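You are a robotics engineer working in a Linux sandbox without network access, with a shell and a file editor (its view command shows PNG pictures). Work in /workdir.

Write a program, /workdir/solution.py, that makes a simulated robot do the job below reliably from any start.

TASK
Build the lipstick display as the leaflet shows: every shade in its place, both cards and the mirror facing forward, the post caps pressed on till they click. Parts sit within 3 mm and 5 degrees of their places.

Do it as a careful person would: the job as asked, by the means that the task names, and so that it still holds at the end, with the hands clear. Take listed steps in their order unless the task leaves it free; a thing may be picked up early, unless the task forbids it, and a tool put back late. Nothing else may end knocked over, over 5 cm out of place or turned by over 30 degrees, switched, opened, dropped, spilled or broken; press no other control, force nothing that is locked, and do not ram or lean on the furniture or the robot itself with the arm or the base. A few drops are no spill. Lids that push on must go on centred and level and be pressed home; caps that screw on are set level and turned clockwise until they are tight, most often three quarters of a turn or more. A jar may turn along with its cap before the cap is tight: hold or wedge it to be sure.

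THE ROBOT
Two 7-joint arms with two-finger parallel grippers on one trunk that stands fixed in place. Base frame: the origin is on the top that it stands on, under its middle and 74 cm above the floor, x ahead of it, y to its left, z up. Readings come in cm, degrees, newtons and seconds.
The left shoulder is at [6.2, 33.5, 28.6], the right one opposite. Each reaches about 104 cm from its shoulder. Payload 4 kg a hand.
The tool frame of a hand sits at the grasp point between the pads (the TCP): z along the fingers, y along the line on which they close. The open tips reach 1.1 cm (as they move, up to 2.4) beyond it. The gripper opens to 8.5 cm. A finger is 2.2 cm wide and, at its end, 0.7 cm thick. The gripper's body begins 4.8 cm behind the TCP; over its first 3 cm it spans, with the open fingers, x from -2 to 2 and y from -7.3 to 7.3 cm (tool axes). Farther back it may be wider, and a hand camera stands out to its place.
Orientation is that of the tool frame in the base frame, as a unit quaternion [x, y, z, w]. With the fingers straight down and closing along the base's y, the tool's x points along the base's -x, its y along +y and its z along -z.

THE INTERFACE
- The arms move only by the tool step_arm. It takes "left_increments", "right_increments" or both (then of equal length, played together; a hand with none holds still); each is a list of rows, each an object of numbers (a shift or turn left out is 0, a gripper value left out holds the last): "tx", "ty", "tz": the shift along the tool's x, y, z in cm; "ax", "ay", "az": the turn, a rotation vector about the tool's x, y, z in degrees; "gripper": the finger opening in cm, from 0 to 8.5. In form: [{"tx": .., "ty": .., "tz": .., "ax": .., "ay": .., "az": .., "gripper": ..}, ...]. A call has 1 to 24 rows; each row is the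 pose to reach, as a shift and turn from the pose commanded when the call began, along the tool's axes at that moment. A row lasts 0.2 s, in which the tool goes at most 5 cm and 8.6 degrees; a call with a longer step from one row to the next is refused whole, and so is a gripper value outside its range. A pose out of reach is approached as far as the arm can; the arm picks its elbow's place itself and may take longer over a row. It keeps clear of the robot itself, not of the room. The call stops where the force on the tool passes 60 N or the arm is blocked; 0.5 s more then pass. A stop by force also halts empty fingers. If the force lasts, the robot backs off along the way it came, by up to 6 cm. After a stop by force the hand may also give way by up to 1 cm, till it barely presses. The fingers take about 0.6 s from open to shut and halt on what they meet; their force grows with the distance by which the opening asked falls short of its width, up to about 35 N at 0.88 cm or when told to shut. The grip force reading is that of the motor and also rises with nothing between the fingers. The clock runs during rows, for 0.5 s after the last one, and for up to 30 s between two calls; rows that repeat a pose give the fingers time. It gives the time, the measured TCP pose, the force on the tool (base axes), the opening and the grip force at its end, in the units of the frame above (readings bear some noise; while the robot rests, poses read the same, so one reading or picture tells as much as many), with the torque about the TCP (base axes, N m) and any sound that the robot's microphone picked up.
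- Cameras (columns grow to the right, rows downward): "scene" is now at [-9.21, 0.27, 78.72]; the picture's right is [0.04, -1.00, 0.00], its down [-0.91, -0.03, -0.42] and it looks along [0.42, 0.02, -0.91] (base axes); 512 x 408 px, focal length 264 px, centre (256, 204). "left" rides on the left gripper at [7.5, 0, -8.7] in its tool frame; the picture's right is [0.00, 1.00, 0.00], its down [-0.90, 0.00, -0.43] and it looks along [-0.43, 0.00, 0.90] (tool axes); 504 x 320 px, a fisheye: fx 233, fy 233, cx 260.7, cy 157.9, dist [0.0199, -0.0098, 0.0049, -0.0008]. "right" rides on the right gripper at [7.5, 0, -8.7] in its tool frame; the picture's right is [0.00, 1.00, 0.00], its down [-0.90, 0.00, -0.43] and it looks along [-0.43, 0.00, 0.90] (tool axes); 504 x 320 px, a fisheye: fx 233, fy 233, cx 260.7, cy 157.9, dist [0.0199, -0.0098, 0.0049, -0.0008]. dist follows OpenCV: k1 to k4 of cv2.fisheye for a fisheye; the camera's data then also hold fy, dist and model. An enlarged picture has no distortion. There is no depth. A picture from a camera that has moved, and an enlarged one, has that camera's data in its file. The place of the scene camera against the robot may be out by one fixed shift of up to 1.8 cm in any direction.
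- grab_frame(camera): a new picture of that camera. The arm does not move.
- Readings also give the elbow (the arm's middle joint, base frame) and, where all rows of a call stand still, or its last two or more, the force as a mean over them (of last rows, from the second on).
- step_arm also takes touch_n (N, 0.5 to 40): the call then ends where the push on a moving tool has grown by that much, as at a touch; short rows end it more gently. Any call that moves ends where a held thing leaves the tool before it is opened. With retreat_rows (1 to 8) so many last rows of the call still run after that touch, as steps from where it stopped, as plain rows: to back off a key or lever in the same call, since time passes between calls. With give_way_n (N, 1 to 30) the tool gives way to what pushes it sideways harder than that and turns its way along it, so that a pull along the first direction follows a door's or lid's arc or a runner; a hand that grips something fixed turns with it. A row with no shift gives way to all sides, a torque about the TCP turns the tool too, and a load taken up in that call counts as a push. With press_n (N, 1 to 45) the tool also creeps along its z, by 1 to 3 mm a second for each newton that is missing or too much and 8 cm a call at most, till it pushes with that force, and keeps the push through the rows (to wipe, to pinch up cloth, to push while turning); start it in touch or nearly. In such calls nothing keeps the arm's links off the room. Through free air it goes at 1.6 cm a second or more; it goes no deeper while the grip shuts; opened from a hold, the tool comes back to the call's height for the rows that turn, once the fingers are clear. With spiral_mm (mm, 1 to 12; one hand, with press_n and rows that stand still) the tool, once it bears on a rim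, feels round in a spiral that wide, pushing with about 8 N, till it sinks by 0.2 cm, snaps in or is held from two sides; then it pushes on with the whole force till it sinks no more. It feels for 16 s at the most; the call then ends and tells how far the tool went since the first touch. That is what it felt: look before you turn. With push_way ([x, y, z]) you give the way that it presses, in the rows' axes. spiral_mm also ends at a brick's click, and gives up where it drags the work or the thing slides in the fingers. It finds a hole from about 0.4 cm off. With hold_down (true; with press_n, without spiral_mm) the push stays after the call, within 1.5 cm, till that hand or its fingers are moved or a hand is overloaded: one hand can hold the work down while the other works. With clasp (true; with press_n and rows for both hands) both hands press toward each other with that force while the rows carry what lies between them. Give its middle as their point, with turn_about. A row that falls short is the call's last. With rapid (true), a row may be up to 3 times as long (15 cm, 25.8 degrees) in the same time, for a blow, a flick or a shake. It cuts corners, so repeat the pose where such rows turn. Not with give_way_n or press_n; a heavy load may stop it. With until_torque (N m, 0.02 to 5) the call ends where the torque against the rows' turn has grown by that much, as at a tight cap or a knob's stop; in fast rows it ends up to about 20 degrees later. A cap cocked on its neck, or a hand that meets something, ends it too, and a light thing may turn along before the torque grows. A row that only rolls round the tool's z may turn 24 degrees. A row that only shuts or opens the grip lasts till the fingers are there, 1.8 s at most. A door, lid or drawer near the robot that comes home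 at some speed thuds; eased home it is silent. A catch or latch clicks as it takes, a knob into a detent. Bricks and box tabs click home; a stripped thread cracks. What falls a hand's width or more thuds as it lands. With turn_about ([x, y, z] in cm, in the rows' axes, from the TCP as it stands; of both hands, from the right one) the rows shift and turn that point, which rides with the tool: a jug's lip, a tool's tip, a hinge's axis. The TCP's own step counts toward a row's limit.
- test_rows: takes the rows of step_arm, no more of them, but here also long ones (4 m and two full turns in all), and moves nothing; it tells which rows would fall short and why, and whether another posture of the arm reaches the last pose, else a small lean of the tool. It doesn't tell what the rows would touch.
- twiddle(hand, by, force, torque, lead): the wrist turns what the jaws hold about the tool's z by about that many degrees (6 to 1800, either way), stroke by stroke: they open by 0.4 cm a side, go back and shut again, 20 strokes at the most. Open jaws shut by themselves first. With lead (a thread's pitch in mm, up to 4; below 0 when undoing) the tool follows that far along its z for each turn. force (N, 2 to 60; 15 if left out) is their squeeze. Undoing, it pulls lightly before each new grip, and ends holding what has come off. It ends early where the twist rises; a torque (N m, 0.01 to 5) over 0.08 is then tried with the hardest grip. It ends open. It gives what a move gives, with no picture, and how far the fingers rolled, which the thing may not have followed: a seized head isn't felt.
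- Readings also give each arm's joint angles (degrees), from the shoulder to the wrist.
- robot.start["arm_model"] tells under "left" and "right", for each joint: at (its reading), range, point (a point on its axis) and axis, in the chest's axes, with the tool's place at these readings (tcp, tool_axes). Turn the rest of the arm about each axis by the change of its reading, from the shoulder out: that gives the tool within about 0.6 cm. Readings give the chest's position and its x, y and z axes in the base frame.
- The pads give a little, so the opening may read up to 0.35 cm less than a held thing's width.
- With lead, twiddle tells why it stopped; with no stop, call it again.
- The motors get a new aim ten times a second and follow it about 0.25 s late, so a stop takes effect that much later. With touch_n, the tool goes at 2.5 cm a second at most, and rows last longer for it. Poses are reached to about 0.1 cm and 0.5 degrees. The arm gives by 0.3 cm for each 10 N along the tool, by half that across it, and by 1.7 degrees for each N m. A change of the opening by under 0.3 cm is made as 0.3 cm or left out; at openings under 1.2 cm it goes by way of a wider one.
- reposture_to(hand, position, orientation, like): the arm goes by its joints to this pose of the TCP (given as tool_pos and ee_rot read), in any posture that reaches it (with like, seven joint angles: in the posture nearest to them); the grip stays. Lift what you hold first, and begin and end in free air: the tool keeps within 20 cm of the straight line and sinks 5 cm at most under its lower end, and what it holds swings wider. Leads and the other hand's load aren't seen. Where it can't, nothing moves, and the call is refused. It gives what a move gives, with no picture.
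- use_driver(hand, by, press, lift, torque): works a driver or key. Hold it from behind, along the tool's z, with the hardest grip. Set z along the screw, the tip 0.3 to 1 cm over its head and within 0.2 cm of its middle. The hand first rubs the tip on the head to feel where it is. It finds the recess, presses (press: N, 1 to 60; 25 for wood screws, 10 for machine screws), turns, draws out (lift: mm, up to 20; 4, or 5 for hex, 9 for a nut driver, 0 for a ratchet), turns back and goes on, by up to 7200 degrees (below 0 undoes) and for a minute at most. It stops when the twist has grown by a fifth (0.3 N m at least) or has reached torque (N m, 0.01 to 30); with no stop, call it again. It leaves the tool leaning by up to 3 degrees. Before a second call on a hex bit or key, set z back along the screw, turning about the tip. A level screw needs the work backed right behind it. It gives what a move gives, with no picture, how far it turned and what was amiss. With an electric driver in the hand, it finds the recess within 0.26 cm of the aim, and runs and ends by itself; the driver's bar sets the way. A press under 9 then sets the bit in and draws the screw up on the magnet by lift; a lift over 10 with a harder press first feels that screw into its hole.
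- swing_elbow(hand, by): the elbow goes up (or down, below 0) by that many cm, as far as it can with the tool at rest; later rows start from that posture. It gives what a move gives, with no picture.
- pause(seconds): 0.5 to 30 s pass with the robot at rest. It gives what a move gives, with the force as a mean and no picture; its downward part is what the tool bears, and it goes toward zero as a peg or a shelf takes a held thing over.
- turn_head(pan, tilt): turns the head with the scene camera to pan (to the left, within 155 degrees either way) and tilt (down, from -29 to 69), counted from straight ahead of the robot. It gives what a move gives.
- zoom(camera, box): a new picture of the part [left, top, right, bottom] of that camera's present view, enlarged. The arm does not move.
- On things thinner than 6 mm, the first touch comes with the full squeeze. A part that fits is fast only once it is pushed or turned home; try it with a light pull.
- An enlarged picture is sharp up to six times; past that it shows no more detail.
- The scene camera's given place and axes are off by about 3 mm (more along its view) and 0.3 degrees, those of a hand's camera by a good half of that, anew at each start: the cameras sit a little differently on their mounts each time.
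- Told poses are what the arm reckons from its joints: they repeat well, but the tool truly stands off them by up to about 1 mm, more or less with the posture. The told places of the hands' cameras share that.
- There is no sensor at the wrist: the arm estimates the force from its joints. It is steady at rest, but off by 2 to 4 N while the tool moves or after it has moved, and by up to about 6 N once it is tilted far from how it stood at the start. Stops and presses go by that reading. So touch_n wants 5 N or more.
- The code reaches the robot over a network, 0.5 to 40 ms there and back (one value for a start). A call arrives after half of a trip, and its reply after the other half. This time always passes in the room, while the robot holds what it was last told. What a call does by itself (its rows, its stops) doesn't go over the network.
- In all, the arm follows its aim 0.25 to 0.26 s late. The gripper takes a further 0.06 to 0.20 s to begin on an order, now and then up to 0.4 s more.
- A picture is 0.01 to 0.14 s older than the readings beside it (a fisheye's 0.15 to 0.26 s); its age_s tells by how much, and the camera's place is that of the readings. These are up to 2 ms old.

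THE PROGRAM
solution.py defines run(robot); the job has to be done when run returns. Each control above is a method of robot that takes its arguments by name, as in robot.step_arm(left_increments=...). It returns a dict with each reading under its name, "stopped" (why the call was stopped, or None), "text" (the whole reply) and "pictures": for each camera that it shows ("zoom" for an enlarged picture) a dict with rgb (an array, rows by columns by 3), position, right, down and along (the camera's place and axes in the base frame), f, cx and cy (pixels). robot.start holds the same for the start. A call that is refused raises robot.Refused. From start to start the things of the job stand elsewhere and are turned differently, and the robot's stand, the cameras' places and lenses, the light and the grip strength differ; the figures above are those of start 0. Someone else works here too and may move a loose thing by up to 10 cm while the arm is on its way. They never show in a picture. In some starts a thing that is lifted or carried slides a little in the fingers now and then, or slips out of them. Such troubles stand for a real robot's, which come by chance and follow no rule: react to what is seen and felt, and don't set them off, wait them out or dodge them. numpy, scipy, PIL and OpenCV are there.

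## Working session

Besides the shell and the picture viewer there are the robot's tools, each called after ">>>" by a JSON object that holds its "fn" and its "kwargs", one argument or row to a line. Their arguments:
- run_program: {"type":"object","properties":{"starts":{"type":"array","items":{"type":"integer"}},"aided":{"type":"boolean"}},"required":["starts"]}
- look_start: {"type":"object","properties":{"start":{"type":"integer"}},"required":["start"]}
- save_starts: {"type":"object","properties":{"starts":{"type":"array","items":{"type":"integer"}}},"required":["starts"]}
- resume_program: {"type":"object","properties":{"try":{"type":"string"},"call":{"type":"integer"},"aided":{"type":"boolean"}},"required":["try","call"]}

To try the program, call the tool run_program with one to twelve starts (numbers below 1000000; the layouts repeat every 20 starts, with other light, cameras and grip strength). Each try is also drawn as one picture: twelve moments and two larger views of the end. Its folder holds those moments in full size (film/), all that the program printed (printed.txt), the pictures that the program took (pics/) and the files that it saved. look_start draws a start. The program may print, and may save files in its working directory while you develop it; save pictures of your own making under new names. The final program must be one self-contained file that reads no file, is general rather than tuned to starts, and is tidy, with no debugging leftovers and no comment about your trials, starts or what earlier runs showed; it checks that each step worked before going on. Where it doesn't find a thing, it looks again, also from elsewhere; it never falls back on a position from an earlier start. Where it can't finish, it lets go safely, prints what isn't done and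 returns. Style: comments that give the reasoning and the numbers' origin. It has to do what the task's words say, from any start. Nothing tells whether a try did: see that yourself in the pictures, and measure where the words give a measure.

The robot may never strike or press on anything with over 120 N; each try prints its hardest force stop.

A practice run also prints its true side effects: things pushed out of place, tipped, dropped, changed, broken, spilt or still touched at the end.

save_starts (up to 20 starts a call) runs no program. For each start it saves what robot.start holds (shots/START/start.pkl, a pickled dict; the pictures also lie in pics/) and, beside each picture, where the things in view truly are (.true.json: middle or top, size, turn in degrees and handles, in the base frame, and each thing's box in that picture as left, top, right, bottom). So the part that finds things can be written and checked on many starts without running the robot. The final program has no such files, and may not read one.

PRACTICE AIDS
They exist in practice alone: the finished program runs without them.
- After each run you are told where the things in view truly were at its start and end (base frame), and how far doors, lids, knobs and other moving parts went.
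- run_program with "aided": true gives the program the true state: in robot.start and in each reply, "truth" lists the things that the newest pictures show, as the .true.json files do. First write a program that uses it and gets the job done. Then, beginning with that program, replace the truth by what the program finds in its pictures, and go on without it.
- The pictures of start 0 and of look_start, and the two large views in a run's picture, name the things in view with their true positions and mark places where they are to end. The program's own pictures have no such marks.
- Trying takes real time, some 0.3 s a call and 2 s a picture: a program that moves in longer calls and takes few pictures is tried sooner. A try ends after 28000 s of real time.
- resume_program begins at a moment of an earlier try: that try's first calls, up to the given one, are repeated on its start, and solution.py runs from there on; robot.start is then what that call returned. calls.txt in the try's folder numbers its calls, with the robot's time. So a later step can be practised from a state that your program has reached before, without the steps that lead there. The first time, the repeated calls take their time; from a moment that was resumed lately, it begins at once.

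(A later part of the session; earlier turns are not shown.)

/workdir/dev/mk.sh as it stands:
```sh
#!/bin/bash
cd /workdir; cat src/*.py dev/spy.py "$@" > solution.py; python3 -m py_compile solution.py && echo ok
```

```bash
cd /workdir; for s in 1 3 8; do echo == $s; grep -E "NOTE|FIND|Trouble|Not done|test " runs/020_start$s/log.txt | cut -c1-200 | sed 's/^\[\([0-9]*\) [0-9]*s\]/\1/' | uniq -f1 | awk 'NR<=32'; done
```

```text
== 1
412 NOTE dropped post cap [49.36 26.93 13.05] yaw 157.4 tilt 0.4
412 PRINT Trouble: the post cap has slipped out of the fingers.
443 FIND post cap [48.75 27.62  1.2 ] yaw 30.0 tilt 90.0  []
443 PRINT Trouble: no arm can bring the post cap to its place.
479 NOTE dropped post cap [31.11 -7.46 15.65] yaw -97.1 tilt 0.5
479 PRINT Trouble: the post cap has slipped out of the fingers.
511 FIND post cap [38.22  8.06  1.2 ] yaw 170.0 tilt 90.0  []
511 PRINT Trouble: no arm can bring the post cap to its place.
559 PRINT Trouble: the gloss riser does not stand where it was let go.
712 FIND gloss riser none [([34.3, -11.2, 5.6], 18)]
712 PRINT Trouble: the gloss riser is nowhere to be seen.
870 FIND gloss riser none [([34.3, -11.2, 5.6], 18)]
870 PRINT Trouble: the gloss riser is nowhere to be seen.
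1028 FIND gloss riser none [([34.3, -11.2, 5.6], 18)]
1028 PRINT Trouble: the gloss riser is nowhere to be seen.
1186 FIND gloss riser none [([34.3, -11.2, 5.6], 18)]
1186 PRINT Trouble: the gloss riser is nowhere to be seen.
1344 FIND gloss riser none [([34.3, -11.2, 5.6], 18)]
1344 PRINT Trouble: the gloss riser is nowhere to be seen.
1373 NOTE dropped wand pot [30.32 33.23 14.68] yaw 166.4 tilt 0.4
1373 PRINT Trouble: the wand pot has slipped out of the fingers.
1404 FIND wand pot [31.67 35.5   1.72] yaw 64.1 tilt 87.8 TRUE gap [ 0.05  0.14 -0.05] tilt 90 yaw -26.0 [([33.2, 38.7, 1.8], 90)]
1508 NOTE dropped red lipstick [ 40.43 -24.3   19.67] yaw -161.8 tilt 0.5
1508 PRINT Trouble: the red lipstick has slipped out of the fingers.
1666 FIND red lipstick none [([40.7, -25.5, 6.2], 0)]
1666 PRINT Trouble: the red lipstick is nowhere to be seen.
1743 NOTE dropped brown lipstick [ 20.49 -13.32   9.46] yaw -116.8 tilt 0.4
1743 PRINT Trouble: the brown lipstick has slipped out of the fingers.
1775 FIND brown lipstick [  7.76 -26.67   1.11] yaw -46.7 tilt 91.4 TRUE gap [-0.06  0.13 -0.02] tilt 90 yaw -137.0 [([10.2, -29.2, 1.0], 90)]
1933 FIND red lipstick none [([40.7, -25.5, 6.2], 0)]
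1933 PRINT Trouble: the red lipstick is nowhere to be seen.
1934 PRINT Trouble: no arm can bring the brown lipstick to its place.
== 3
403 NOTE dropped post cap [32.3  39.   13.64] yaw -164.9 tilt 0.5
403 PRINT Trouble: the post cap has slipped out of the fingers.
435 FIND post cap [33.06 45.51  1.2 ] yaw -100.0 tilt 90.0  []
435 PRINT Trouble: no arm can bring the post cap to its place.
464 NOTE dropped post cap [49.84 19.48 15.21] yaw 158.5 tilt 0.6
464 PRINT Trouble: the post cap has slipped out of the fingers.
495 FIND post cap [46.55 17.58  1.2 ] yaw -0.0 tilt 90.0  []
495 PRINT Trouble: no arm can bring the post cap to its place.
564 NOTE dropped pink gloss [ 34.72 -27.6   19.92] yaw -2.4 tilt 0.4
564 PRINT Trouble: the pink gloss has slipped out of the fingers.
596 FIND pink gloss [ 36.7  -26.99   1.24] yaw 41.9 tilt 92.2 TRUE gap [ 0.1  -0.11 -0.09] tilt 90 yaw -48.0 [([39.7, -24.5, 1.0], 90)]
605 PRINT Trouble: the red gloss is no longer where it was.
637 FIND red gloss [ 38.4  -23.94   2.78] yaw 88.4 tilt 81.6 TRUE gap [ 0.09  0.48 -0.95] tilt 65 yaw -90.0 [([38.6, -19.6, 2.4], 65)]
637 PRINT Trouble: no arm can bring the pink gloss to its place.
638 PRINT Trouble: no arm can bring the red gloss to its place.
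639 PRINT Trouble: no arm can bring the pink gloss to its place.
640 PRINT Trouble: no arm can bring the red gloss to its place.
641 PRINT Trouble: no arm can bring the pink gloss to its place.
642 PRINT Trouble: no arm can bring the red gloss to its place.
643 PRINT Trouble: no arm can bring the pink gloss to its place.
644 PRINT Trouble: no arm can bring the red gloss to its place.
645 PRINT Trouble: the right arm finds no free way.
665 PRINT Not done: mirror, shade strip, pink gloss, orange gloss, red gloss, purple gloss, red lipstick, orange lipstick, pink lipstick, purple lipstick, beige lipstick, brown lipstick, wand p
== 8
402 NOTE dropped post cap [17.12 15.   13.14] yaw 90.1 tilt 0.5
402 PRINT Trouble: the post cap has slipped out of the fingers.
433 FIND post cap [14.45 15.17  1.2 ] yaw -0.0 tilt 90.0  []
506 PRINT Trouble: the fingers closed to 2.7 cm, not on the post cap.
537 FIND post cap [20.72 -0.95  1.2 ] yaw 120.0 tilt 90.0  []
676 NOTE dropped post cap [26.86  2.   14.67] yaw -82.4 tilt 0.6
676 PRINT Trouble: the post cap has slipped out of the fingers.
834 FIND post cap none []
834 PRINT Trouble: the post cap is nowhere to be seen.
866 FIND post cap [38.   17.76  1.2 ] yaw 140.0 tilt 90.0  []
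866 PRINT Trouble: no arm can bring the post cap to its place.
941 NOTE dropped pink gloss [ 33.88 -20.62  18.87] yaw -15.1 tilt 0.5
941 PRINT Trouble: the pink gloss has slipped out of the fingers.
973 FIND pink gloss [ 28.8  -25.55   1.07] yaw 155.4 tilt 90.6 TRUE gap [ 0.15  0.03 -0.02] tilt 90 yaw 66.0 [([25.4, -23.9, 1.0], 90)]
991 PRINT Trouble: the red gloss has slipped out of the fingers.
1023 FIND red gloss [ 33.24 -23.19   1.11] yaw 168.7 tilt 91.9 TRUE gap [0.09 0.13 0.02] tilt 90 yaw -101.0 [([29.5, -22.3, 1.0], 90)]
1056 PRINT Trouble: the pink gloss has slipped out of the fingers.
1207 FIND pink gloss [34.46 28.63  1.01] yaw -144.4 tilt 90.5 TRUE gap [0.12 0.14 0.03] tilt 90 yaw -170.0 [([31.4, 26.5, 1.0], 90)]
1240 NOTE dropped red gloss [21.55 -9.46 18.91] yaw 77.8 tilt 42.1
1240 PRINT Trouble: the red gloss has slipped out of the fingers.
1391 FIND red gloss [21.26 19.46  0.86] yaw -100.1 tilt 91.0 TRUE gap [0.12 0.18 0.21] tilt 90 yaw -63.0 [([20.7, 15.8, 1.0], 90)]
1501 PRINT Trouble: the left arm falls short.
1510 PRINT Trouble: the red gloss does not stand where it was let go.
1516 FIND red gloss none [([2.4, -19.8, 3.9], 0)]
1516 PRINT Trouble: the left arm falls short.
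1521 FIND red gloss none [([2.4, -19.8, 3.9], 0)]
1521 PRINT Trouble: the left arm falls short.
1526 FIND red gloss none [([2.4, -19.8, 3.9], 0)]
1526 PRINT Trouble: the left arm falls short.
1528  test left hand would fall short: row 2 (row 2: the arm would meet the robot's body; short by 8.6 cm and 2.0 degrees; another posture of the arm reaches the last pose)
1529  test left hand would fall short: row 1, 2, 3, 4, 5, 6, 7, 8, 9, 10, 11 (row 1: the arm would meet the robot's body; short by 24.2 cm and 0.0 degrees; another posture of the arm reaches t
1530  test left hand would fall short: row 2 (row 2: the arm would meet the robot's body; short by 8.6 cm and 2.0 degrees; another posture of the arm reaches the last pose)
```

```bash
cd /workdir; cat dev/dry.py dev/all.sh dev/ed.py; ls runs | tr '\n' ' '; ls shots | tr '\n' ' '
```

```text
# dry run of the planning on stored layouts, with no robot:  python dry.py seed_count layouts...
from sv import *
import time, itertools
G['print']=lambda *a:None
G['fit']=lambda solids,frame,*a:(frame,1)
class FakeRobot:
    class Refused(Exception): pass
    def __init__(s,n): s.start=pickle.load(open(f'{ROOT}/shots/0/start.pkl','rb'))
def fake(arm):
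    arm.told=arm.pose
    def follow(way,step=4,grip=None,**o):
        for h in way:
            w=arm.wrist_turn(h); arm.told=h
            if w is not None: arm.reply[arm.side+'_joint angles']=[0]*6+[-arm.sign*w]
        if grip is not None: arm.reply[arm.side+'_grip_width']=grip or arm.want
        arm.reply['stopped']=None; return arm.reply
    arm.reply=dict(arm.reply); arm.follow=follow; arm.rest=lambda *a:None; arm.reaches=lambda way:all(arm.wrist_turn(h) is not None for h in way[-1:]); arm.call=lambda *a,**k:None; arm.note=lambda r:None
    def press(*a,**k): arm.clicks+=1
    arm.press=press; arm.want=0
class Dry(Builder):
    def look_at(s,arm,*a):
        v=type('V',(),{})(); v.hand=arm.pose; return v
    def settle(s,thing,guess,*a,**k): return guess,1
    def regard(s): pass
    def sight(s,place,*a): return place
    def level_out(s,*a): pass
    def check_hold(s): pass
    def sink(s,aim,depth): s.hold.arm.follow([s.hold.hand_at(aim)]); return True
    def take(s,thing,plan):
        plan.arm.want=plan.grasp.width; s.line+=f" {plan.arm.side[0]}{180-tilt_of(plan.grasp.hand):.0f}:{plan.cost:.0f}"; s.takes+=1; super().take(thing,plan)
def setup(n,seed=0):
    b=Dry(FakeRobot(0)); [fake(a) for a in b.arms]; b.line=''; b.takes=0
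    big=pickle.load(open(f'{ROOT}/tmp/big{n}.pkl','rb')); sm=pickle.load(open(f'{ROOT}/tmp/small{n}.pkl','rb'))
    b.base.pose,b.rack.pose,b.leaflet.pose=big['base'],big['rack'],big['leaflet']; b.fill_rack()
    for t in b.loose: t.pose=sm[t.name+str(int(t is b.caps[1]))]
    f=f'{ROOT}/tmp/bare{n}.npy'
    b.chart=Chart([],TABLE_LOW,TABLE_HIGH)
    if not os.path.exists(f): np.save(f,Chart([v for s,v in survey(n)[0]],TABLE_LOW,TABLE_HIGH).layer('bare',0))
    b.chart.layers['bare',0]=np.load(f)
    rng=np.random.default_rng(seed); b0=[replace(t) for t in b.things]
    for t in b.loose if seed else ():
        for _ in range(30):
            a=rng.uniform(0,2*np.pi); P=shift(*rng.uniform(3,10)*np.array([np.cos(a),np.sin(a)]))@t.pose@turn(z=rng.uniform(-20,20))
            if clearance(t.solids,shift(z=.2)@P,b.cloud(t),2.1)>2 and -8<P[0,3]<60 and abs(P[1,3])<68: t.pose=P; break
    feet=cloud_of(b0); b.table=cv2.convexHull(feet[feet[:,2]<1,:2].astype('float32'))
    for a in b.arms: a.follow([shift(z=36-a.pose[2,3])@a.pose]); b.working=None; b.park(a)
    return b
if __name__=='__main__':
  for seed in map(int,sys.argv[1].split(',')):
    for n in map(int,sys.argv[2:]):
        t0=time.time(); b=setup(n,seed)
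        def pr(t): b.line+=f' [{t}]'
        G['print']=pr; b.survey=lambda:None; b.build()
        miss=[t.name for t in b.racked+b.loose if t not in b.done]
        if miss: b.line+=f' [MISSING {miss}]'
        if b.takes>19: b.line+=f' [takes {b.takes}]'
        print(n,seed,b.line if os.environ.get('V') else ''.join(__import__('re').findall(r'\[.*?\]',b.line)),round(time.time()-t0),flush=True)
#!/bin/bash
cd /workdir/dev; export OMP_NUM_THREADS=1 OPENBLAS_NUM_THREADS=1
python3 dry.py $1 0 2 4 6 8 10 12 14 16 18 > ../tmp/d1.txt 2>&1 &
python3 dry.py $1 1 3 5 7 9 11 13 15 17 19 > ../tmp/d2.txt 2>&1; wait; cat ../tmp/d1.txt ../tmp/d2.txt | awk '{ if (NF>3) print; else n++ } END {print n, "clean"}'
def edit(p,*pairs):
    p='/workdir/'+p; s=open(p).read()
    for a,b in zip(pairs[::2],pairs[1::2]):
        assert a in s,(p,a)
        s=s.replace(a,b)
    open(p,'w').write(s)
def span(p,first,after,new):
    p='/workdir/'+p; s=open(p).read(); a=s.index(first); b=s.index(after,a+1) if after else len(s)
    open(p,'w').write(s[:a]+new+s[b:])
002_start1 003_start0 004_start0 005_start0 006_start0 007_start0 007_start4 007_start5 008_start4 009_start0 009_start1 009_start2 009_start3 009_start4 009_start5 009_start6 009_start7 009_start8 009_start9 010_start10 010_start11 010_start12 010_start13 010_start14 010_start15 010_start16 010_start17 010_start18 010_start19 011_start0 012_start0 013_start0 013_start1 013_start2 013_start3 013_start5 013_start6 014_start0 014_start1 014_start2 014_start3 014_start5 014_start6 015_start0 015_start2 015_start5 015_start6 016_start0 016_start2 016_start6 016_start7 017_start0 017_start13 017_start2 017_start4 017_start7 018_start0 018_start4 019_start2 019_start5 020_start1 020_start3 020_start8 0 1 10 11 12 13 14 15 16 17 18 19 2 3 4 5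 6 7 8 9 
```

```bash
cd /workdir; cp -r src tmp/src_v5; dev/mk.sh; df -h . | tail -1; du -sh runs
```

```text
ok
/dev/vda        252G  6.8G   75G   9% /
5.2G	runs
```

>>> {"fn": "run_program", "kwargs": {
  "starts": [21,23,25,26,28,29,30,31,32,34],
  "aided": true
}}

```text
start 21: the program ran to its end; ended at 1433 s after 1108 calls; force stops 0; side effects: none; picture: runs/021_start21/film.png
truly, at the start (base frame, cm): grooved post middle [42.0, 30.0, 8.9], turned -90.0 degrees; grooved post middle [42.0, 24.0, 8.9], turned -90.0 degrees; header card middle [46.3, 21.5, 4.0], turned -90.0 degrees; shade strip middle [37.7, 21.5, 2.4], turned -90.0 degrees; round mirror middle [42.0, 14.5, 6.6], turned -90.0 degrees; gloss riser middle [55.8, 22.2, 2.2], turned 84.0 degrees; wand pot middle [26.1, 37.3, 3.4], turned 42.0 degrees; red tester lipstick middle [33.7, -49.2, 3.6], turned -38.0 degrees; orange tester lipstick middle [24.6, -31.0, 3.6], turned -23.0 degrees; pink tester lipstick middle [17.6, -28.1, 3.6], turned -87.0 degrees; purple tester lipstick middle [18.8, -20.1, 3.6], turned -133.0 degrees; beige tester lipstick middle [38.2, -58.0, 3.6], turned 172.0 degrees; brown tester lipstick middle [14.0, -10.9, 3.6], turned 2.0 degrees; pink tester gloss middle [38.9, -44.5, 3.9], turned -117.0 degrees; orange tester gloss middle [27.8, -47.4, 3.9], turned -89.0 degrees; red tester gloss middle [41.5, -36.5, 3.9], turned -107.0 degrees
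truly, at the end (base frame, cm): grooved post middle [39.2, 0.5, 9.2], turned -90.0 degrees; grooved post middle [39.2, -22.5, 9.2], turned 90.0 degrees; header card middle [39.1, -11.1, 13.1], turned -90.0 degrees; shade strip middle [25.7, -11.0, 2.7], turned -90.0 degrees; round mirror middle [33.0, -23.8, 6.9], turned -90.0 degrees; gloss riser middle [33.9, -11.0, 3.0], turned 90.0 degrees; wand pot middle [33.0, 1.9, 4.2], turned 146.0 degrees; red tester lipstick middle [28.8, -1.9, 4.4], turned 97.0 degrees; orange tester lipstick middle [28.8, -5.6, 4.4], turned 97.0 degrees; pink tester lipstick middle [28.8, -9.1, 4.4], turned -177.0 degrees; purple tester lipstick middle [28.7, -12.8, 4.4], turned -58.0 degrees; beige tester lipstick middle [28.8, -16.3, 4.4], turned -23.0 degrees; brown tester lipstick middle [28.8, -20.0, 4.4], turned 46.0 degrees; pink tester gloss middle [34.0, -5.0, 7.3], turned -90.0 degrees; orange tester gloss middle [33.9, -9.0, 7.3], turned -90.0 degrees; red tester gloss middle [33.9, -13.0, 7.3], turned -90.0 degrees
The display is built.

start 23: the simulator could not run this start; take another

start 25: the simulator could not run this start; take another

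start 26: the program ran to its end; ended at 1666 s after 1293 calls; force stops 0; side effects: none; picture: runs/021_start26/film.png
truly, at the start (base frame, cm): grooved post middle [37.0, 40.0, 8.9], turned -90.0 degrees; grooved post middle [37.0, 34.0, 8.9], turned -90.0 degrees; header card middle [41.3, 31.5, 4.0], turned -90.0 degrees; shade strip middle [32.7, 31.5, 2.4], turned -90.0 degrees; round mirror middle [37.0, 24.5, 6.6], turned -90.0 degrees; gloss riser middle [16.9, 49.0, 2.2], turned -5.0 degrees; wand pot middle [10.1, 6.7, 3.4], turned 119.0 degrees; red tester lipstick middle [40.4, -7.8, 3.6], turned 140.0 degrees; orange tester lipstick middle [14.8, -4.2, 3.6], turned 10.0 degrees; pink tester lipstick middle [16.5, -32.5, 3.6], turned 102.0 degrees; purple tester lipstick middle [30.2, -44.8, 3.6], turned -60.0 degrees; beige tester lipstick middle [22.5, -44.8, 3.6], turned -169.0 degrees; brown tester lipstick middle [14.8, -15.1, 3.6], turned 57.0 degrees; pink tester gloss middle [27.3, -32.3, 3.9], turned -75.0 degrees; orange tester gloss middle [39.6, -36.8, 3.9], turned -104.0 degrees; red tester gloss middle [32.8, -26.1, 3.9], turned -122.0 degrees
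truly, at the end (base frame, cm): grooved post middle [34.2, 10.5, 9.2], turned -90.0 degrees; grooved post middle [34.2, -12.5, 9.2], turned 90.0 degrees; header card middle [34.1, -1.0, 13.1], turned -90.0 degrees; shade strip middle [20.7, -1.0, 2.7], turned -90.0 degrees; round mirror middle [28.0, -13.8, 6.9], turned -90.0 degrees; gloss riser middle [28.9, -0.9, 3.0], turned 90.0 degrees; wand pot middle [28.0, 11.7, 4.2], turned -31.0 degrees; red tester lipstick middle [23.8, 8.1, 4.4], turned -145.0 degrees; orange tester lipstick middle [23.8, 4.3, 4.4], turned 40.0 degrees; pink tester lipstick middle [23.8, 0.8, 4.4], turned -33.0 degrees; purple tester lipstick middle [23.8, -2.8, 4.4], turned 32.0 degrees; beige tester lipstick middle [23.8, -6.5, 4.4], turned 11.0 degrees; brown tester lipstick middle [23.9, -10.0, 4.4], turned 117.0 degrees; pink tester gloss middle [29.0, 5.0, 7.3], turned -90.0 degrees; orange tester gloss middle [28.9, 1.1, 7.3], turned -89.0 degrees; red tester gloss middle [28.9, -2.9, 7.3], turned -90.0 degrees
Trouble: the gloss riser has slipped out of the fingers.
Trouble: the purple lipstick has slipped out of the fingers.
The display is built.

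start 28: the program ran to its end; ended at 1299 s after 1069 calls; force stops 0; side effects: none; picture: runs/021_start28/film.png
truly, at the start (base frame, cm): grooved post middle [42.0, 40.0, 8.9], turned -90.0 degrees; grooved post middle [42.0, 34.0, 8.9], turned -90.0 degrees; header card middle [46.3, 31.5, 4.0], turned -90.0 degrees; shade strip middle [37.7, 31.5, 2.4], turned -90.0 degrees; round mirror middle [42.0, 24.5, 6.6], turned -90.0 degrees; gloss riser middle [57.3, 22.7, 2.2], turned 114.0 degrees; wand pot middle [58.2, 40.1, 3.4], turned 5.0 degrees; red tester lipstick middle [15.8, -36.1, 3.6], turned -93.0 degrees; orange tester lipstick middle [53.7, -10.3, 3.6], turned 170.0 degrees; pink tester lipstick middle [17.5, -11.8, 3.6], turned -37.0 degrees; purple tester lipstick middle [34.1, -47.3, 3.6], turned 110.0 degrees; brown tester lipstick middle [53.3, 0.0, 3.6], turned 62.0 degrees; pink tester gloss middle [31.3, -25.5, 3.9], turned -109.0 degrees; orange tester gloss middle [28.4, -33.8, 3.9], turned -76.0 degrees; red tester gloss middle [35.2, -22.5, 3.9], turned -85.0 degrees; purple tester gloss middle [33.2, -34.0, 3.9], turned -111.0 degrees
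truly, at the end (base frame, cm): grooved post middle [39.2, 10.5, 9.2], turned -90.0 degrees; grooved post middle [51.6, 11.6, 1.0], turned 148.0 degrees; header card middle [46.3, 31.5, 4.0], turned -90.0 degrees; shade strip middle [25.7, -1.0, 2.7], turned -90.0 degrees; round mirror middle [33.0, -13.8, 6.9], turned -90.0 degrees; gloss riser middle [34.0, -0.9, 3.0], turned 90.0 degrees; wand pot middle [33.1, 11.7, 4.2], turned -70.0 degrees; red tester lipstick middle [28.9, 8.0, 4.4], turned -18.0 degrees; orange tester lipstick middle [28.8, 4.5, 4.4], turned -175.0 degrees; pink tester lipstick middle [28.8, 0.8, 4.4], turned -127.0 degrees; purple tester lipstick middle [28.7, -2.8, 4.4], turned -80.0 degrees; beige tester lipstick middle [28.8, -6.4, 4.4], turned -157.0 degrees; brown tester lipstick middle [28.8, -10.0, 4.4], turned 152.0 degrees; pink tester gloss middle [34.0, 5.1, 7.3], turned -90.0 degrees; orange tester gloss middle [33.9, 1.1, 7.3], turned -90.0 degrees; red tester gloss middle [33.9, -2.9, 7.3], turned -90.0 degrees
Trouble: the post has slipped out of the fingers.
Trouble: the post is nowhere to be seen.
Trouble: the post is nowhere to be seen.
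Trouble: the post is nowhere to be seen.
Trouble: the post is nowhere to be seen.
Trouble: the post is nowhere to be seen.
Not done: post, header card, post cap, post cap.

start 29: the simulator could not run this start; take another

start 30: the program ran to its end; ended at 1507 s after 1116 calls; force stops 0; side effects: none; picture: runs/021_start30/film.png
truly, at the start (base frame, cm): grooved post middle [42.0, 40.0, 8.9], turned -90.0 degrees; grooved post middle [42.0, 34.0, 8.9], turned -90.0 degrees; header card middle [46.3, 31.5, 4.0], turned -90.0 degrees; shade strip middle [37.7, 31.5, 2.4], turned -90.0 degrees; round mirror middle [42.0, 24.5, 6.6], turned -90.0 degrees; gloss riser middle [11.9, 19.7, 2.2], turned 169.0 degrees; wand pot middle [14.2, -3.3, 3.4], turned 41.0 degrees; red tester lipstick middle [14.9, -20.0, 3.6], turned -86.0 degrees; orange tester lipstick middle [28.4, -35.1, 3.6], turned -93.0 degrees; pink tester lipstick middle [35.9, -39.2, 3.6], turned -121.0 degrees; purple tester lipstick middle [19.4, -36.2, 3.6], turned -33.0 degrees; beige tester lipstick middle [18.1, -40.9, 3.6], turned 72.0 degrees; brown tester lipstick middle [34.4, -32.5, 3.6], turned 13.0 degrees; pink tester gloss middle [42.7, -37.4, 3.9], turned -97.0 degrees; orange tester gloss middle [38.2, -44.4, 3.9], turned -101.0 degrees; red tester gloss middle [29.1, -28.1, 3.9], turned -56.0 degrees
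truly, at the end (base frame, cm): grooved post middle [39.2, 10.5, 9.2], turned -90.0 degrees; grooved post middle [39.2, -12.5, 9.2], turned 90.0 degrees; header card middle [39.2, -1.0, 13.1], turned -90.0 degrees; shade strip middle [25.7, -1.0, 2.7], turned -90.0 degrees; round mirror middle [33.0, -13.8, 6.9], turned -90.0 degrees; gloss riser middle [34.0, -1.1, 3.0], turned -90.0 degrees; wand pot middle [33.0, 11.8, 4.2], turned 40.0 degrees; red tester lipstick middle [28.9, 8.0, 4.4], turned -72.0 degrees; orange tester lipstick middle [28.8, 4.4, 4.4], turned -138.0 degrees; pink tester lipstick middle [28.8, 0.9, 4.4], turned -31.0 degrees; purple tester lipstick middle [28.8, -2.8, 4.4], turned 177.0 degrees; beige tester lipstick middle [28.8, -6.3, 4.4], turned -138.0 degrees; brown tester lipstick middle [28.8, -10.0, 4.4], turned 132.0 degrees; pink tester gloss middle [34.0, 4.9, 7.3], turned -90.0 degrees; orange tester gloss middle [34.0, 1.0, 7.3], turned -90.0 degrees; red tester gloss middle [34.1, -3.1, 7.3], turned -90.0 degrees
The display is built.

start 31: the program ran to its end; ended at 1334 s after 1068 calls; force stops 0; side effects: none; picture: runs/021_start31/film.png
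truly, at the start (base frame, cm): grooved post middle [42.0, 40.0, 8.9], turned -90.0 degrees; grooved post middle [42.0, 34.0, 8.9], turned -90.0 degrees; header card middle [46.3, 31.5, 4.0], turned -90.0 degrees; shade strip middle [37.7, 31.5, 2.4], turned -90.0 degrees; round mirror middle [42.0, 24.5, 6.6], turned -90.0 degrees; gloss riser middle [20.1, 37.6, 2.2], turned 80.0 degrees; wand pot middle [55.9, 31.9, 3.4], turned 9.0 degrees; orange tester lipstick middle [44.6, -41.1, 3.6], turned -109.0 degrees; pink tester lipstick middle [44.7, -16.4, 3.6], turned -79.0 degrees; purple tester lipstick middle [26.9, -31.1, 3.6], turned 171.0 degrees; beige tester lipstick middle [48.8, 1.0, 3.6], turned 89.0 degrees; brown tester lipstick middle [20.5, -36.4, 3.6], turned 131.0 degrees; pink tester gloss middle [45.2, -30.1, 3.9], turned -114.0 degrees; orange tester gloss middle [39.8, -42.9, 3.9], turned -81.0 degrees; red tester gloss middle [35.6, -22.5, 3.9], turned -52.0 degrees; purple tester gloss middle [42.3, -24.9, 3.9], turned -108.0 degrees
truly, at the end (base frame, cm): grooved post middle [39.2, 10.5, 9.2], turned -90.0 degrees; grooved post middle [39.2, -12.5, 9.2], turned 90.0 degrees; header card middle [39.2, -1.1, 13.1], turned -90.0 degrees; shade strip middle [25.7, -1.0, 2.7], turned -90.0 degrees; round mirror middle [33.0, -13.8, 6.9], turned -90.0 degrees; gloss riser middle [34.0, -1.0, 3.0], turned 90.0 degrees; wand pot middle [33.0, 11.7, 4.2], turned -50.0 degrees; red tester lipstick middle [28.8, 8.0, 4.4], turned 39.0 degrees; orange tester lipstick middle [28.8, 4.4, 4.4], turned -34.0 degrees; pink tester lipstick middle [28.8, 0.8, 4.4], turned -109.0 degrees; purple tester lipstick middle [28.8, -2.8, 4.4], turned -69.0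 degrees; beige tester lipstick middle [28.8, -6.4, 4.4], turned 89.0 degrees; brown tester lipstick middle [28.8, -10.0, 4.4], turned -94.0 degrees; pink tester gloss middle [33.9, 5.0, 7.3], turned -90.0 degrees; orange tester gloss middle [34.0, 1.0, 7.3], turned -90.0 degrees; red tester gloss middle [34.0, -3.0, 7.3], turned 0.0 degrees
The display is built.

start 32: the simulator could not run this start; take another

start 34: the simulator could not run this start; take another
```

```bash
cd /workdir; ls -d runs/021*; for s in 26 28; do echo == $s; grep -n -B7 -A1 "slipped" runs/021_start$s/log.txt | cut -c1-220;  grep FIND runs/021_start$s/log.txt | cut -c1-200 | head -3; done; grep -n "red gloss" runs/021_start31/log.txt | head -12 | cut -c1-200; cat dev/slips.py
```

```text
runs/021_start21
runs/021_start23
runs/021_start25
runs/021_start26
runs/021_start28
runs/021_start29
runs/021_start30
runs/021_start31
runs/021_start32
runs/021_start34
== 26
142-[510 613s]  step l 9 {'touch_n': 8} pos [17.36 48.99  7.9 ] F [-0.5 -1.3  0.9] w 6.05 0.0 |  
143-[512 614s]  fit#83 take gloss riser d [ 0.   -0.01  0.  ] [0.   0.   0.07] q 0.8 TRUE gap [-0.16 -0.14  0.  ] tilt 0 yaw -5.0
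144-[514 618s]  step l 7 {'touch_n': 8} pos [17.38 48.99  4.7 ] F [-1.1 -1.   1. ] w 6.05 0.1 |  
145-[516 619s]  fit#84 take gloss riser d [-0.   -0.01  0.  ] [0.   0.   0.04] q 0.76 TRUE gap [-0.15 -0.13  0.  ] tilt 0 yaw -5.0
146-[518 622s]  step l 1 {} pos [17.39 48.97  4.68] F [-1.2 -1.9  0.5] w 4.0 39.0 |  
147-[520 624s]  fit#85 take gloss riser d [-0.03  0.02  0.  ] [0. 0. 0.] q 0.71 TRUE gap [-0.12 -0.16  0.  ] tilt 0 yaw -5.0
148-[523 629s]  step l 24 {} pos [24.27 49.04 14.8 ] F [-2.  -0.2  0.7] w 0.0 31.2 | heard: thud / stopped in row 4 (left hand): the held thing left the tool HEARD
149:[523 629s] PRINT Trouble: the gloss riser has slipped out of the fingers.
150-[555 665s]  fit#86 <genexpr> gloss riser d [ 0.21 -0.11  0.  ] [0. 0. 1.] q 0.24 TRUE gap [-3.72  2.2   0.  ] tilt 0 yaw -9.0
--
389-[1057 1349s] PLAN purple lipstick [ 30.34 -44.82   0.  ] yaw -0.0 tilt 0.0 -> right pick yaw 150 put yaw -135 lean 0 cost 2.8
390-[1073 1371s]  fit#242 take purple lipstick d [-0.02 -0.01  0.  ] [0. 0. 0.] q 0.76 TRUE gap [-0.12  0.03 -0.05] tilt 0 yaw -60.0
391-[1075 1376s]  step r 10 {'touch_n': 8} pos [ 30.25 -44.89   7.48] F [2.2 0.7 2.1] w 4.16 0.1 |  
392-[1077 1378s]  fit#243 take purple lipstick d [0.01 0.02 0.  ] [0. 0. 0.] q 0.77 TRUE gap [-0.14  0.01 -0.05] tilt 0 yaw -60.0
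393-[1079 1380s]  step r 1 {} pos [ 30.18 -44.9    7.5 ] F [3.2 0.1 1.8] w 2.05 38.7 |  
394-[1081 1382s]  fit#244 take purple lipstick d [-0.02 -0.03  0.  ] [0. 0. 0.] q 0.77 TRUE gap [-0.22 -0.07 -0.05] tilt 1 yaw -60.0
395-[1084 1388s]  step r 14 {} pos [ 34.56 -19.96  28.99] F [ 2.5 -1.   1. ] w 0.0 23.4 | heard: thud / stopped in row 9 (right hand): the held thing left the tool HEARD
396:[1084 1388s] PRINT Trouble: the purple lipstick has slipped out of the fingers.
397-[1116 1423s]  fit#245 <genexpr> purple lipstick d [0.45 0.49 0.  ] [0. 0. 0.] q 0.1 TRUE gap [-3.52 -9.56 -2.65] tilt 90 yaw -44.0
[555 665s] FIND gloss riser [20.51 51.5   0.  ] yaw 81.2 tilt 0.0 TRUE gap [-0.11 -0.1   0.  ] tilt 0 yaw -9.0 [([20.4, 51.4, 2.2], 0)]
[1116 1423s] FIND purple lipstick [ 29.27 -31.52   1.29] yaw 45.4 tilt 92.7 TRUE gap [-0.23 -0.07 -0.11] tilt 90 yaw -44.0 [([31.6, -29.0, 1.0], 90)]
== 28
44-[291 301s] PLAN post [41.91 34.01  0.5 ] yaw 0.0 tilt 0.0 -> left pick yaw -90 put yaw 90 lean 20 cost 3.6
45-[301 316s]  fit#32 take post d [-0.   -0.03  0.  ] [ 0.   0.  -0.7] q 0.85 TRUE gap [0.09 0.02 0.05] tilt 0 yaw -90.0
46-[303 320s]  step l 11 {'touch_n': 8} pos [42.03 33.49 15.72] F [1.3 2.2 1. ] w 4.04 0.0 |  
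47-[305 321s]  fit#33 take post d [ 0.03 -0.    0.  ] [0.   0.   0.57] q 0.84 TRUE gap [0.06 0.02 0.05] tilt 0 yaw -90.0
48-[307 324s]  step l 1 {} pos [42.03 33.49 15.74] F [1.  1.8 1. ] w 2.0 34.5 |  
49-[309 325s]  fit#34 take post d [0. 0. 0.] [0. 0. 0.] q 0.85 TRUE gap [0.06 0.02 0.05] tilt 0 yaw -90.0
50-[312 333s]  step l 24 {} pos [45.03  0.37 28.9 ] F [2.4 2.5 2.1] w 0.0 25.8 | heard: thud / stopped in row 19 (left hand): the held thing left the tool HEARD
51:[312 333s] PRINT Trouble: the post has slipped out of the fingers.
52-[343 362s]  fit#35 <genexpr> post d [0.28 0.28 0.  ] [ 0.    0.   -0.45] q 0.05 TRUE gap [-6.45 10.22  0.85] tilt 0 yaw -90.0
[343 362s] FIND post none [([39.2, 10.5, 9.2], 0), ([51.6, 11.6, 1.0], 90)]
[375 397s] FIND post none [([39.2, 10.5, 9.2], 0), ([51.6, 11.6, 1.0], 90)]
[407 430s] FIND post none [([39.2, 10.5, 9.2], 0), ([51.6, 11.6, 1.0], 90)]
7:[250 242s]  fit#4 spot red gloss d [-0.01  0.    0.  ] [ 0.    0.   -6.12] q 0.8 TRUE gap [ 0.01 -0.1   0.  ] tilt 0 yaw -52.0
199:[609 714s] PLAN red gloss [ 35.59 -22.4    0.  ] yaw -51.1 tilt 0.0 -> right pick yaw 129 put yaw 180 lean 0 cost 3.3
200:[618 723s]  fit#123 take red gloss d [-0.05  0.01  0.  ] [ 0.    0.   -0.68] q 0.89 TRUE gap [ 0.06 -0.11  0.  ] tilt 0 yaw -52.0
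202:[622 728s]  fit#124 take red gloss d [-0.02  0.    0.  ] [0.   0.   0.41] q 0.85 TRUE gap [ 0.08 -0.12  0.  ] tilt 0 yaw -52.0
204:[626 732s]  fit#125 take red gloss d [0.   0.03 0.  ] [0. 0. 0.] q 0.84 TRUE gap [ 0.08 -0.14  0.  ] tilt 1 yaw -52.0
205:[634 742s]  fit#126 regard/lower red gloss d [ 0.    0.   -0.02] [-0.14  0.19 -0.11] q 0.87 TRUE gap [ 0.07 -0.03 -0.01] tilt 0 yaw 0.0
206:[634 742s]  fit#128 regard/lower red gloss d [ 0.    0.   -0.02] [-0.15  0.2  -0.11] q 0.87 TRUE gap [ 0.07 -0.03 -0.01] tilt 0 yaw 0.0
207:[634 742s]  REGARD red gloss foot moved [ 0.   -0.    0.01] [-0.01  0.16 -0.21] TRUE gap [ 0.07 -0.03 -0.01] tilt 0 yaw 0.0
208:[637 745s]  fit#129 regard/lower red gloss d [ 0.    0.   -0.01] [ 0.02 -0.03  0.01] q 0.87 TRUE gap [ 0.03 -0.08 -0.01] tilt 0 yaw 0.0
209:[637 745s]  fit#131 regard/lower red gloss d [-0.    0.   -0.01] [ 0.02 -0.04  0.01] q 0.87 TRUE gap [ 0.03 -0.08 -0.01] tilt 0 yaw 0.0
210:[637 745s]  REGARD red gloss foot moved [0.02 0.01 0.  ] [ 0.01 -0.06 -0.08] TRUE gap [ 0.03 -0.08 -0.01] tilt 0 yaw 0.0
211:[638 745s]  fit#132 sight red gloss d [ 0.   -0.02  0.  ] [0. 0. 0.] q 0.87 
import sys,glob,re
for f in sorted(sum((glob.glob(f'/workdir/runs/{r}*/log.txt') for r in sys.argv[1:]),[])):
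    out=[]
    for l in open(f):
        m=re.search(r'\[(\d+) (\d+)s\]  REGARD (.*) foot moved \[(.*?)\] \[(.*?)\](?: TRUE gap \[(.*?)\])?',l)
        if m:
            d=list(map(float,m.group(4).split())); g=list(map(float,m.group(6).split())) if m.group(6) else [0,0,0]
            if d[2]+g[2]<-0.15 and (d[2]<-.15 or g[2]<-.2): out.append(f"{m.group(3)}@{m.group(2)} {d[2]+g[2]:.2f}")
        m=re.search(r'\[(\d+) (\d+)s\] PRINT.*?the (.*) (has slipped|is no longer)',l)
        if m: out.append(f"{'OUT' if 'slip' in m.group(4) else 'MOVED'} {m.group(3)}@{m.group(2)}")
    print(f.split('/')[-2],'; '.join(out))
```

```bash
cd /workdir; ls runs/021_start28/film runs/021_start23; cat runs/021_start23/printed.txt 2>/dev/null | head; ls runs/021_start28/pics | sed -n '100,112p'; cat dev/exp_drop.py dev/sv.py | head -90
```

```text
runs/021_start23:
log.txt
pics
printed.txt
solution.py

runs/021_start28/film:
00_0s.png
01_49s.png
02_83s.png
03_137s.png
04_199s.png
05_311s.png
06_439s.png
07_633s.png
08_743s.png
09_918s.png
10_1072s.png
11_1299s.png
123_zoom.png
131_zoom.json
131_zoom.png
132_zoom.json
132_zoom.png
140_zoom.json
140_zoom.png
141_zoom.json
141_zoom.png
149_zoom.json
149_zoom.png
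150_zoom.json
150_zoom.png

DUMP = []
def build(self):
    self.survey()
    rng = np.random.default_rng(int(abs(self.base.pose[0, 3] * 7 + self.base.pose[1, 3])))
    things = self.lipsticks + self.glosses + self.caps + [self.pot, self.posts[0], self.mirror, self.riser]
    junk = []
    for k, th in enumerate(things):
        try:
            self.barred = []
            cloud = np.vstack([self.cloud(th)] + junk); bare = self.chart.layer('bare', 0)
            spots = [(min(norm(cloud[::7, :2] - (x, y)).min(), 14), x, y) for x in range(10, 56, 3) for y in range(-56, 57, 3)
                     if bare[tuple(((np.array([x, y]) - self.chart.low) / .2).astype(int))] > .6]
            for _, x, y in sorted(spots, reverse=True)[:25]:
                plan = self.choose(th, shift(x, y))
                if plan: break
            if plan is None: continue
            self.take(th, plan); h = self.hold; arm = h.arm
            v = (3.8, 2.0)[k % 2]; a = rng.uniform(0, 2 * np.pi); d = np.array([np.cos(a), np.sin(a), 0])
            start = shift(*(-d * v * 3.5 + 12 * UP)) @ h.hand_at(plan.place)
            self.travel(arm, start)
            poses = [shift(*d * v * (i + 1)) @ start for i in range(5)]
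            rows = arm.rows(poses, arm.pose)
            for r in rows[3:]: r['gripper'] = h.width + 1.5
            arm.note(arm.call('step_arm', **{arm.side + '_increments': rows})); arm.aim = arm.pose
            self.hold = None; arm.rest(3)
            views = self.look_over(np.array([x, y, 0.]))
            T = [o for o in STATE['truth'] if all(w in o['name'].split() for w in th.name.split())]
            T.sort(key=lambda o: norm(np.array(o['centre'][:2]) - (x, y)))
            log('DROP', th.name, 'v', v * 5, 'at', x, y, 'dir', d[:2], T[:1])
            DUMP.append(dict(name=th.name, at=(x, y), views=[pack(w) for w in views], truth=STATE['truth'], things=[(t.name, t.pose) for t in self.things]))
            junk.append(np.array([T[0]['centre'] if T else (x, y, 0)] * 7))
            if T and T[0]['foot_top_z'][1] > 5: th.pose = shift(*T[0]['centre'][:2])
        except Trouble as e:
            print('Trouble', e)
            if self.hold: self.working.squeeze(WIDE); self.hold = None
    views = [v for arm in self.arms for v in self.sweep(arm)]
    DUMP.append(dict(name='sweep', views=[pack(w) for w in views], things=[(t.name, t.pose) for t in self.things]))
    self.park(self.working)
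    pickle.dump(DUMP, open('drop.pkl', 'wb'))
Builder.build = build
import pickle,glob,sys,os,json
import numpy as np, cv2
from PIL import Image
ROOT='/workdir'
def lib():
    g={}
    for f in sorted(glob.glob(ROOT+'/src/*.py')):
        exec(compile(open(f).read(),f,'exec'),g)
    return g
G=lib(); globals().update({k:v for k,v in G.items() if not k.startswith('__')})
def unpack(d):
    v=View.__new__(View); v.__dict__=dict(d); v.likenesses={}; return v
def survey(n):
    f=glob.glob(f'{ROOT}/runs/0{"09" if n<10 else "10"}_start{n}/survey.pkl')[0]
    d=pickle.load(open(f,'rb')); T=[]
    for s,v,t in d:
        for o in t or []:
            if not any(o['name']==p['name'] and np.hypot(*np.subtract(o['centre'],p['centre'])[:2])<.5 for p in T): T.append(o)
    return [(s,unpack(v)) for s,v,t in d],T
def u8(im): return np.clip(im,0,255).astype('uint8')
def save(im,f): Image.fromarray(u8(im)).save(ROOT+'/tmp/'+f)
def tile(ims,cols,scale=1):
    ims=[cv2.resize(u8(i),None,fx=scale,fy=scale,interpolation=cv2.INTER_AREA if scale<1 else cv2.INTER_CUBIC) for i in ims]
    h=max(i.shape[0] for i in ims); w=max(i.shape[1] for i in ims); cols=min(cols,len(ims))
    W=np.zeros((h*((len(ims)+cols-1)//cols),w*cols,3),'uint8')
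    for j,i in enumerate(ims):
        if i.ndim==2: i=np.dstack([i]*3)
        W[(j//cols)*h:(j//cols)*h+i.shape[0],(j%cols)*w:(j%cols)*w+i.shape[1]]=i
    return W
def draw(v,solids,frame,scale=2,im=None,col=(0,255,0),gain=1,screens=(),crop=False):
    if im is None: im=cv2.resize(u8(255*(np.clip(v.rgb/255*gain,0,1))**.75),None,fx=scale,fy=scale,interpolation=cv2.INTER_CUBIC)
    e=Edges(v,solids,frame,.1,screens)
    for p in e.pixels:
        cv2.circle(im,tuple((((p+.5)*scale-.5)*16).astype(int)),14,col,-1,cv2.LINE_AA,4)
    if crop and len(e.pixels):
        lo=np.maximum((e.pixels.min(0)*scale-crop).astype(int),0); hi=(e.pixels.max(0)*scale+crop).astype(int)
        im=im[lo[1]:hi[1],lo[0]:hi[0]]
    return im
def rect(v,frame,x0,x1,y0,y1,z,res):
    xs=x1-(np.arange(int(round((x1-x0)/res)))+.5)*res; ys=y1-(np.arange(int(round((y1-y0)/res)))+.5)*res
    X,Y=np.meshgrid(xs,ys,indexing='ij')
    return cv2.remap(v.rgb,v.pixels(carry(frame,np.stack([X,Y,np.full_like(X,z)],-1))).astype('float32'),None,cv2.INTER_CUBIC)
np.set_printoptions(precision=3,suppress=True,linewidth=160)
```

View /workdir/runs/021_start28/film.png

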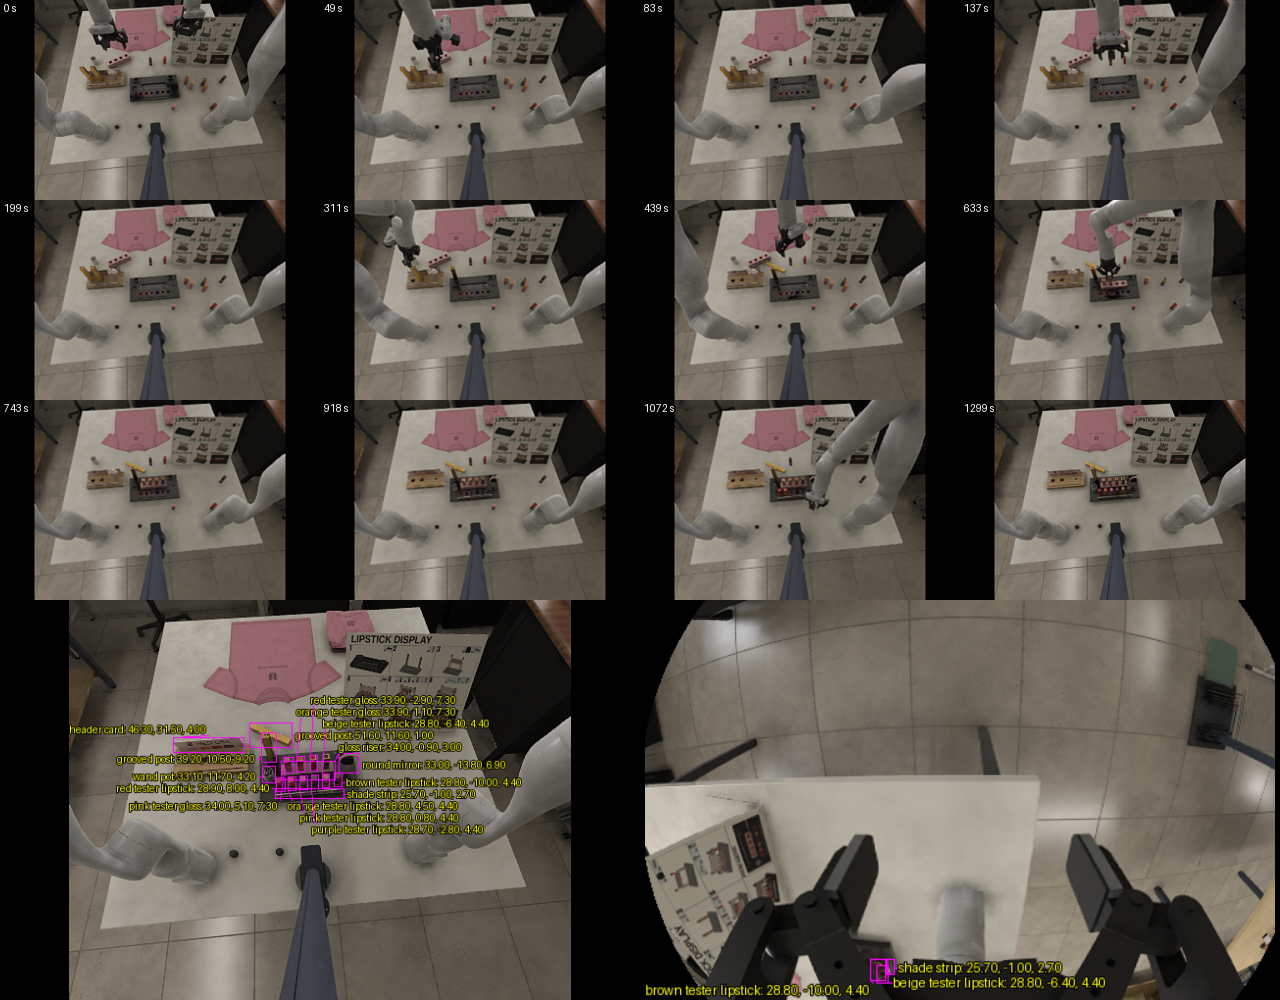

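```bash
cd /workdir; for s in 23 25 29 32 34; do echo == $s $(ls runs/021_start$s/pics | wc -l) $(stat -c %y runs/021_start$s/solution.py | cut -c12-19) $(stat -c %y runs/021_start$s/log.txt | cut -c12-19); tail -2 runs/021_start$s/log.txt | cut -c1-200; done; for s in 21 26 28 30 31; do echo $s $(stat -c %y runs/021_start$s/solution.py | cut -c12-19) $(stat -c %y runs/021_start$s/log.txt | cut -c12-19) $(tail -1 runs/021_start$s/log.txt); done; free -m
```

```text
== 23 310 04:44:50 05:22:49
[851 1103s]  fit#189 take red lipstick d [-0.    0.03  0.  ] [0. 0. 0.] q 0.83 TRUE gap [-0.14 -0.07 -0.05] tilt 0 yaw -42.0
[853 1106s]  step l 1 {} pos [50.58 12.64  7.22] F [ 0.2 -0.3  0.1] w 2.03 42.8 |  
== 25 120 04:45:05 04:50:15
[296 309s]  step l 1 {} pos [41.99 53.94 15.81] F [-1.  -0.9 -0.3] w 2.0 40.8 |  
[298 310s]  fit#28 take post d [ 0.01 -0.04  0.  ] [0. 0. 0.] q 0.84 TRUE gap [-0.05  0.11  0.05] tilt 0 yaw -90.0
== 29 304 04:44:50 05:22:50
[848 1089s]  fit#184 regard/lower shade strip d [ 0. -0.  0.] [-0.   -0.   -0.03] q 0.85 TRUE gap [-0.06  0.1   0.08] tilt 0 yaw -90.0
[848 1089s]  REGARD shade strip foot moved [-0.02  0.02 -0.01] [ 0.04 -0.08 -0.03] TRUE gap [-0.06  0.1   0.08] tilt 0 yaw -90.0
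== 32 94 04:45:18 04:50:25
[250 255s]  fit#9 spot purple lipstick d [-0.06 -0.14  0.  ] [0. 0. 0.] q 0.63 TRUE gap [ 0.06  0.04 -0.05] tilt 0 yaw -49.0
[250 255s]  fit#10 spot beige lipstick d [-0.11 -0.13  0.  ] [0. 0. 0.] q 0.72 TRUE gap [ 0.01  0.03 -0.05] tilt 0 yaw 4.0
== 34 312 04:45:17 05:22:36
[866 1082s]  step r 1 {} pos [ 17.36 -33.     7.21] F [ 0.   1.8 -0.9] w 2.07 28.8 |  
[868 1083s]  fit#190 take red lipstick d [ 0.   -0.04  0.  ] [0. 0. 0.] q 0.75 TRUE gap [-0.02 -0.09 -0.05] tilt 1 yaw -148.0
21 04:45:05 05:35:57 [1108 1433s] cpu 195 MB 568
26 04:44:50 05:40:02 [1293 1666s] cpu 202 MB 589
28 04:45:04 05:32:49 [1069 1299s] cpu 210 MB 583
30 04:44:50 05:36:25 [1116 1507s] cpu 187 MB 580
31 04:45:04 05:34:37 [1068 1334s] cpu 196 MB 588
               total        used        free      shared  buff/cache   available
Mem:            3984         341        3377          13         502        3642
Swap:              0           0           0
```

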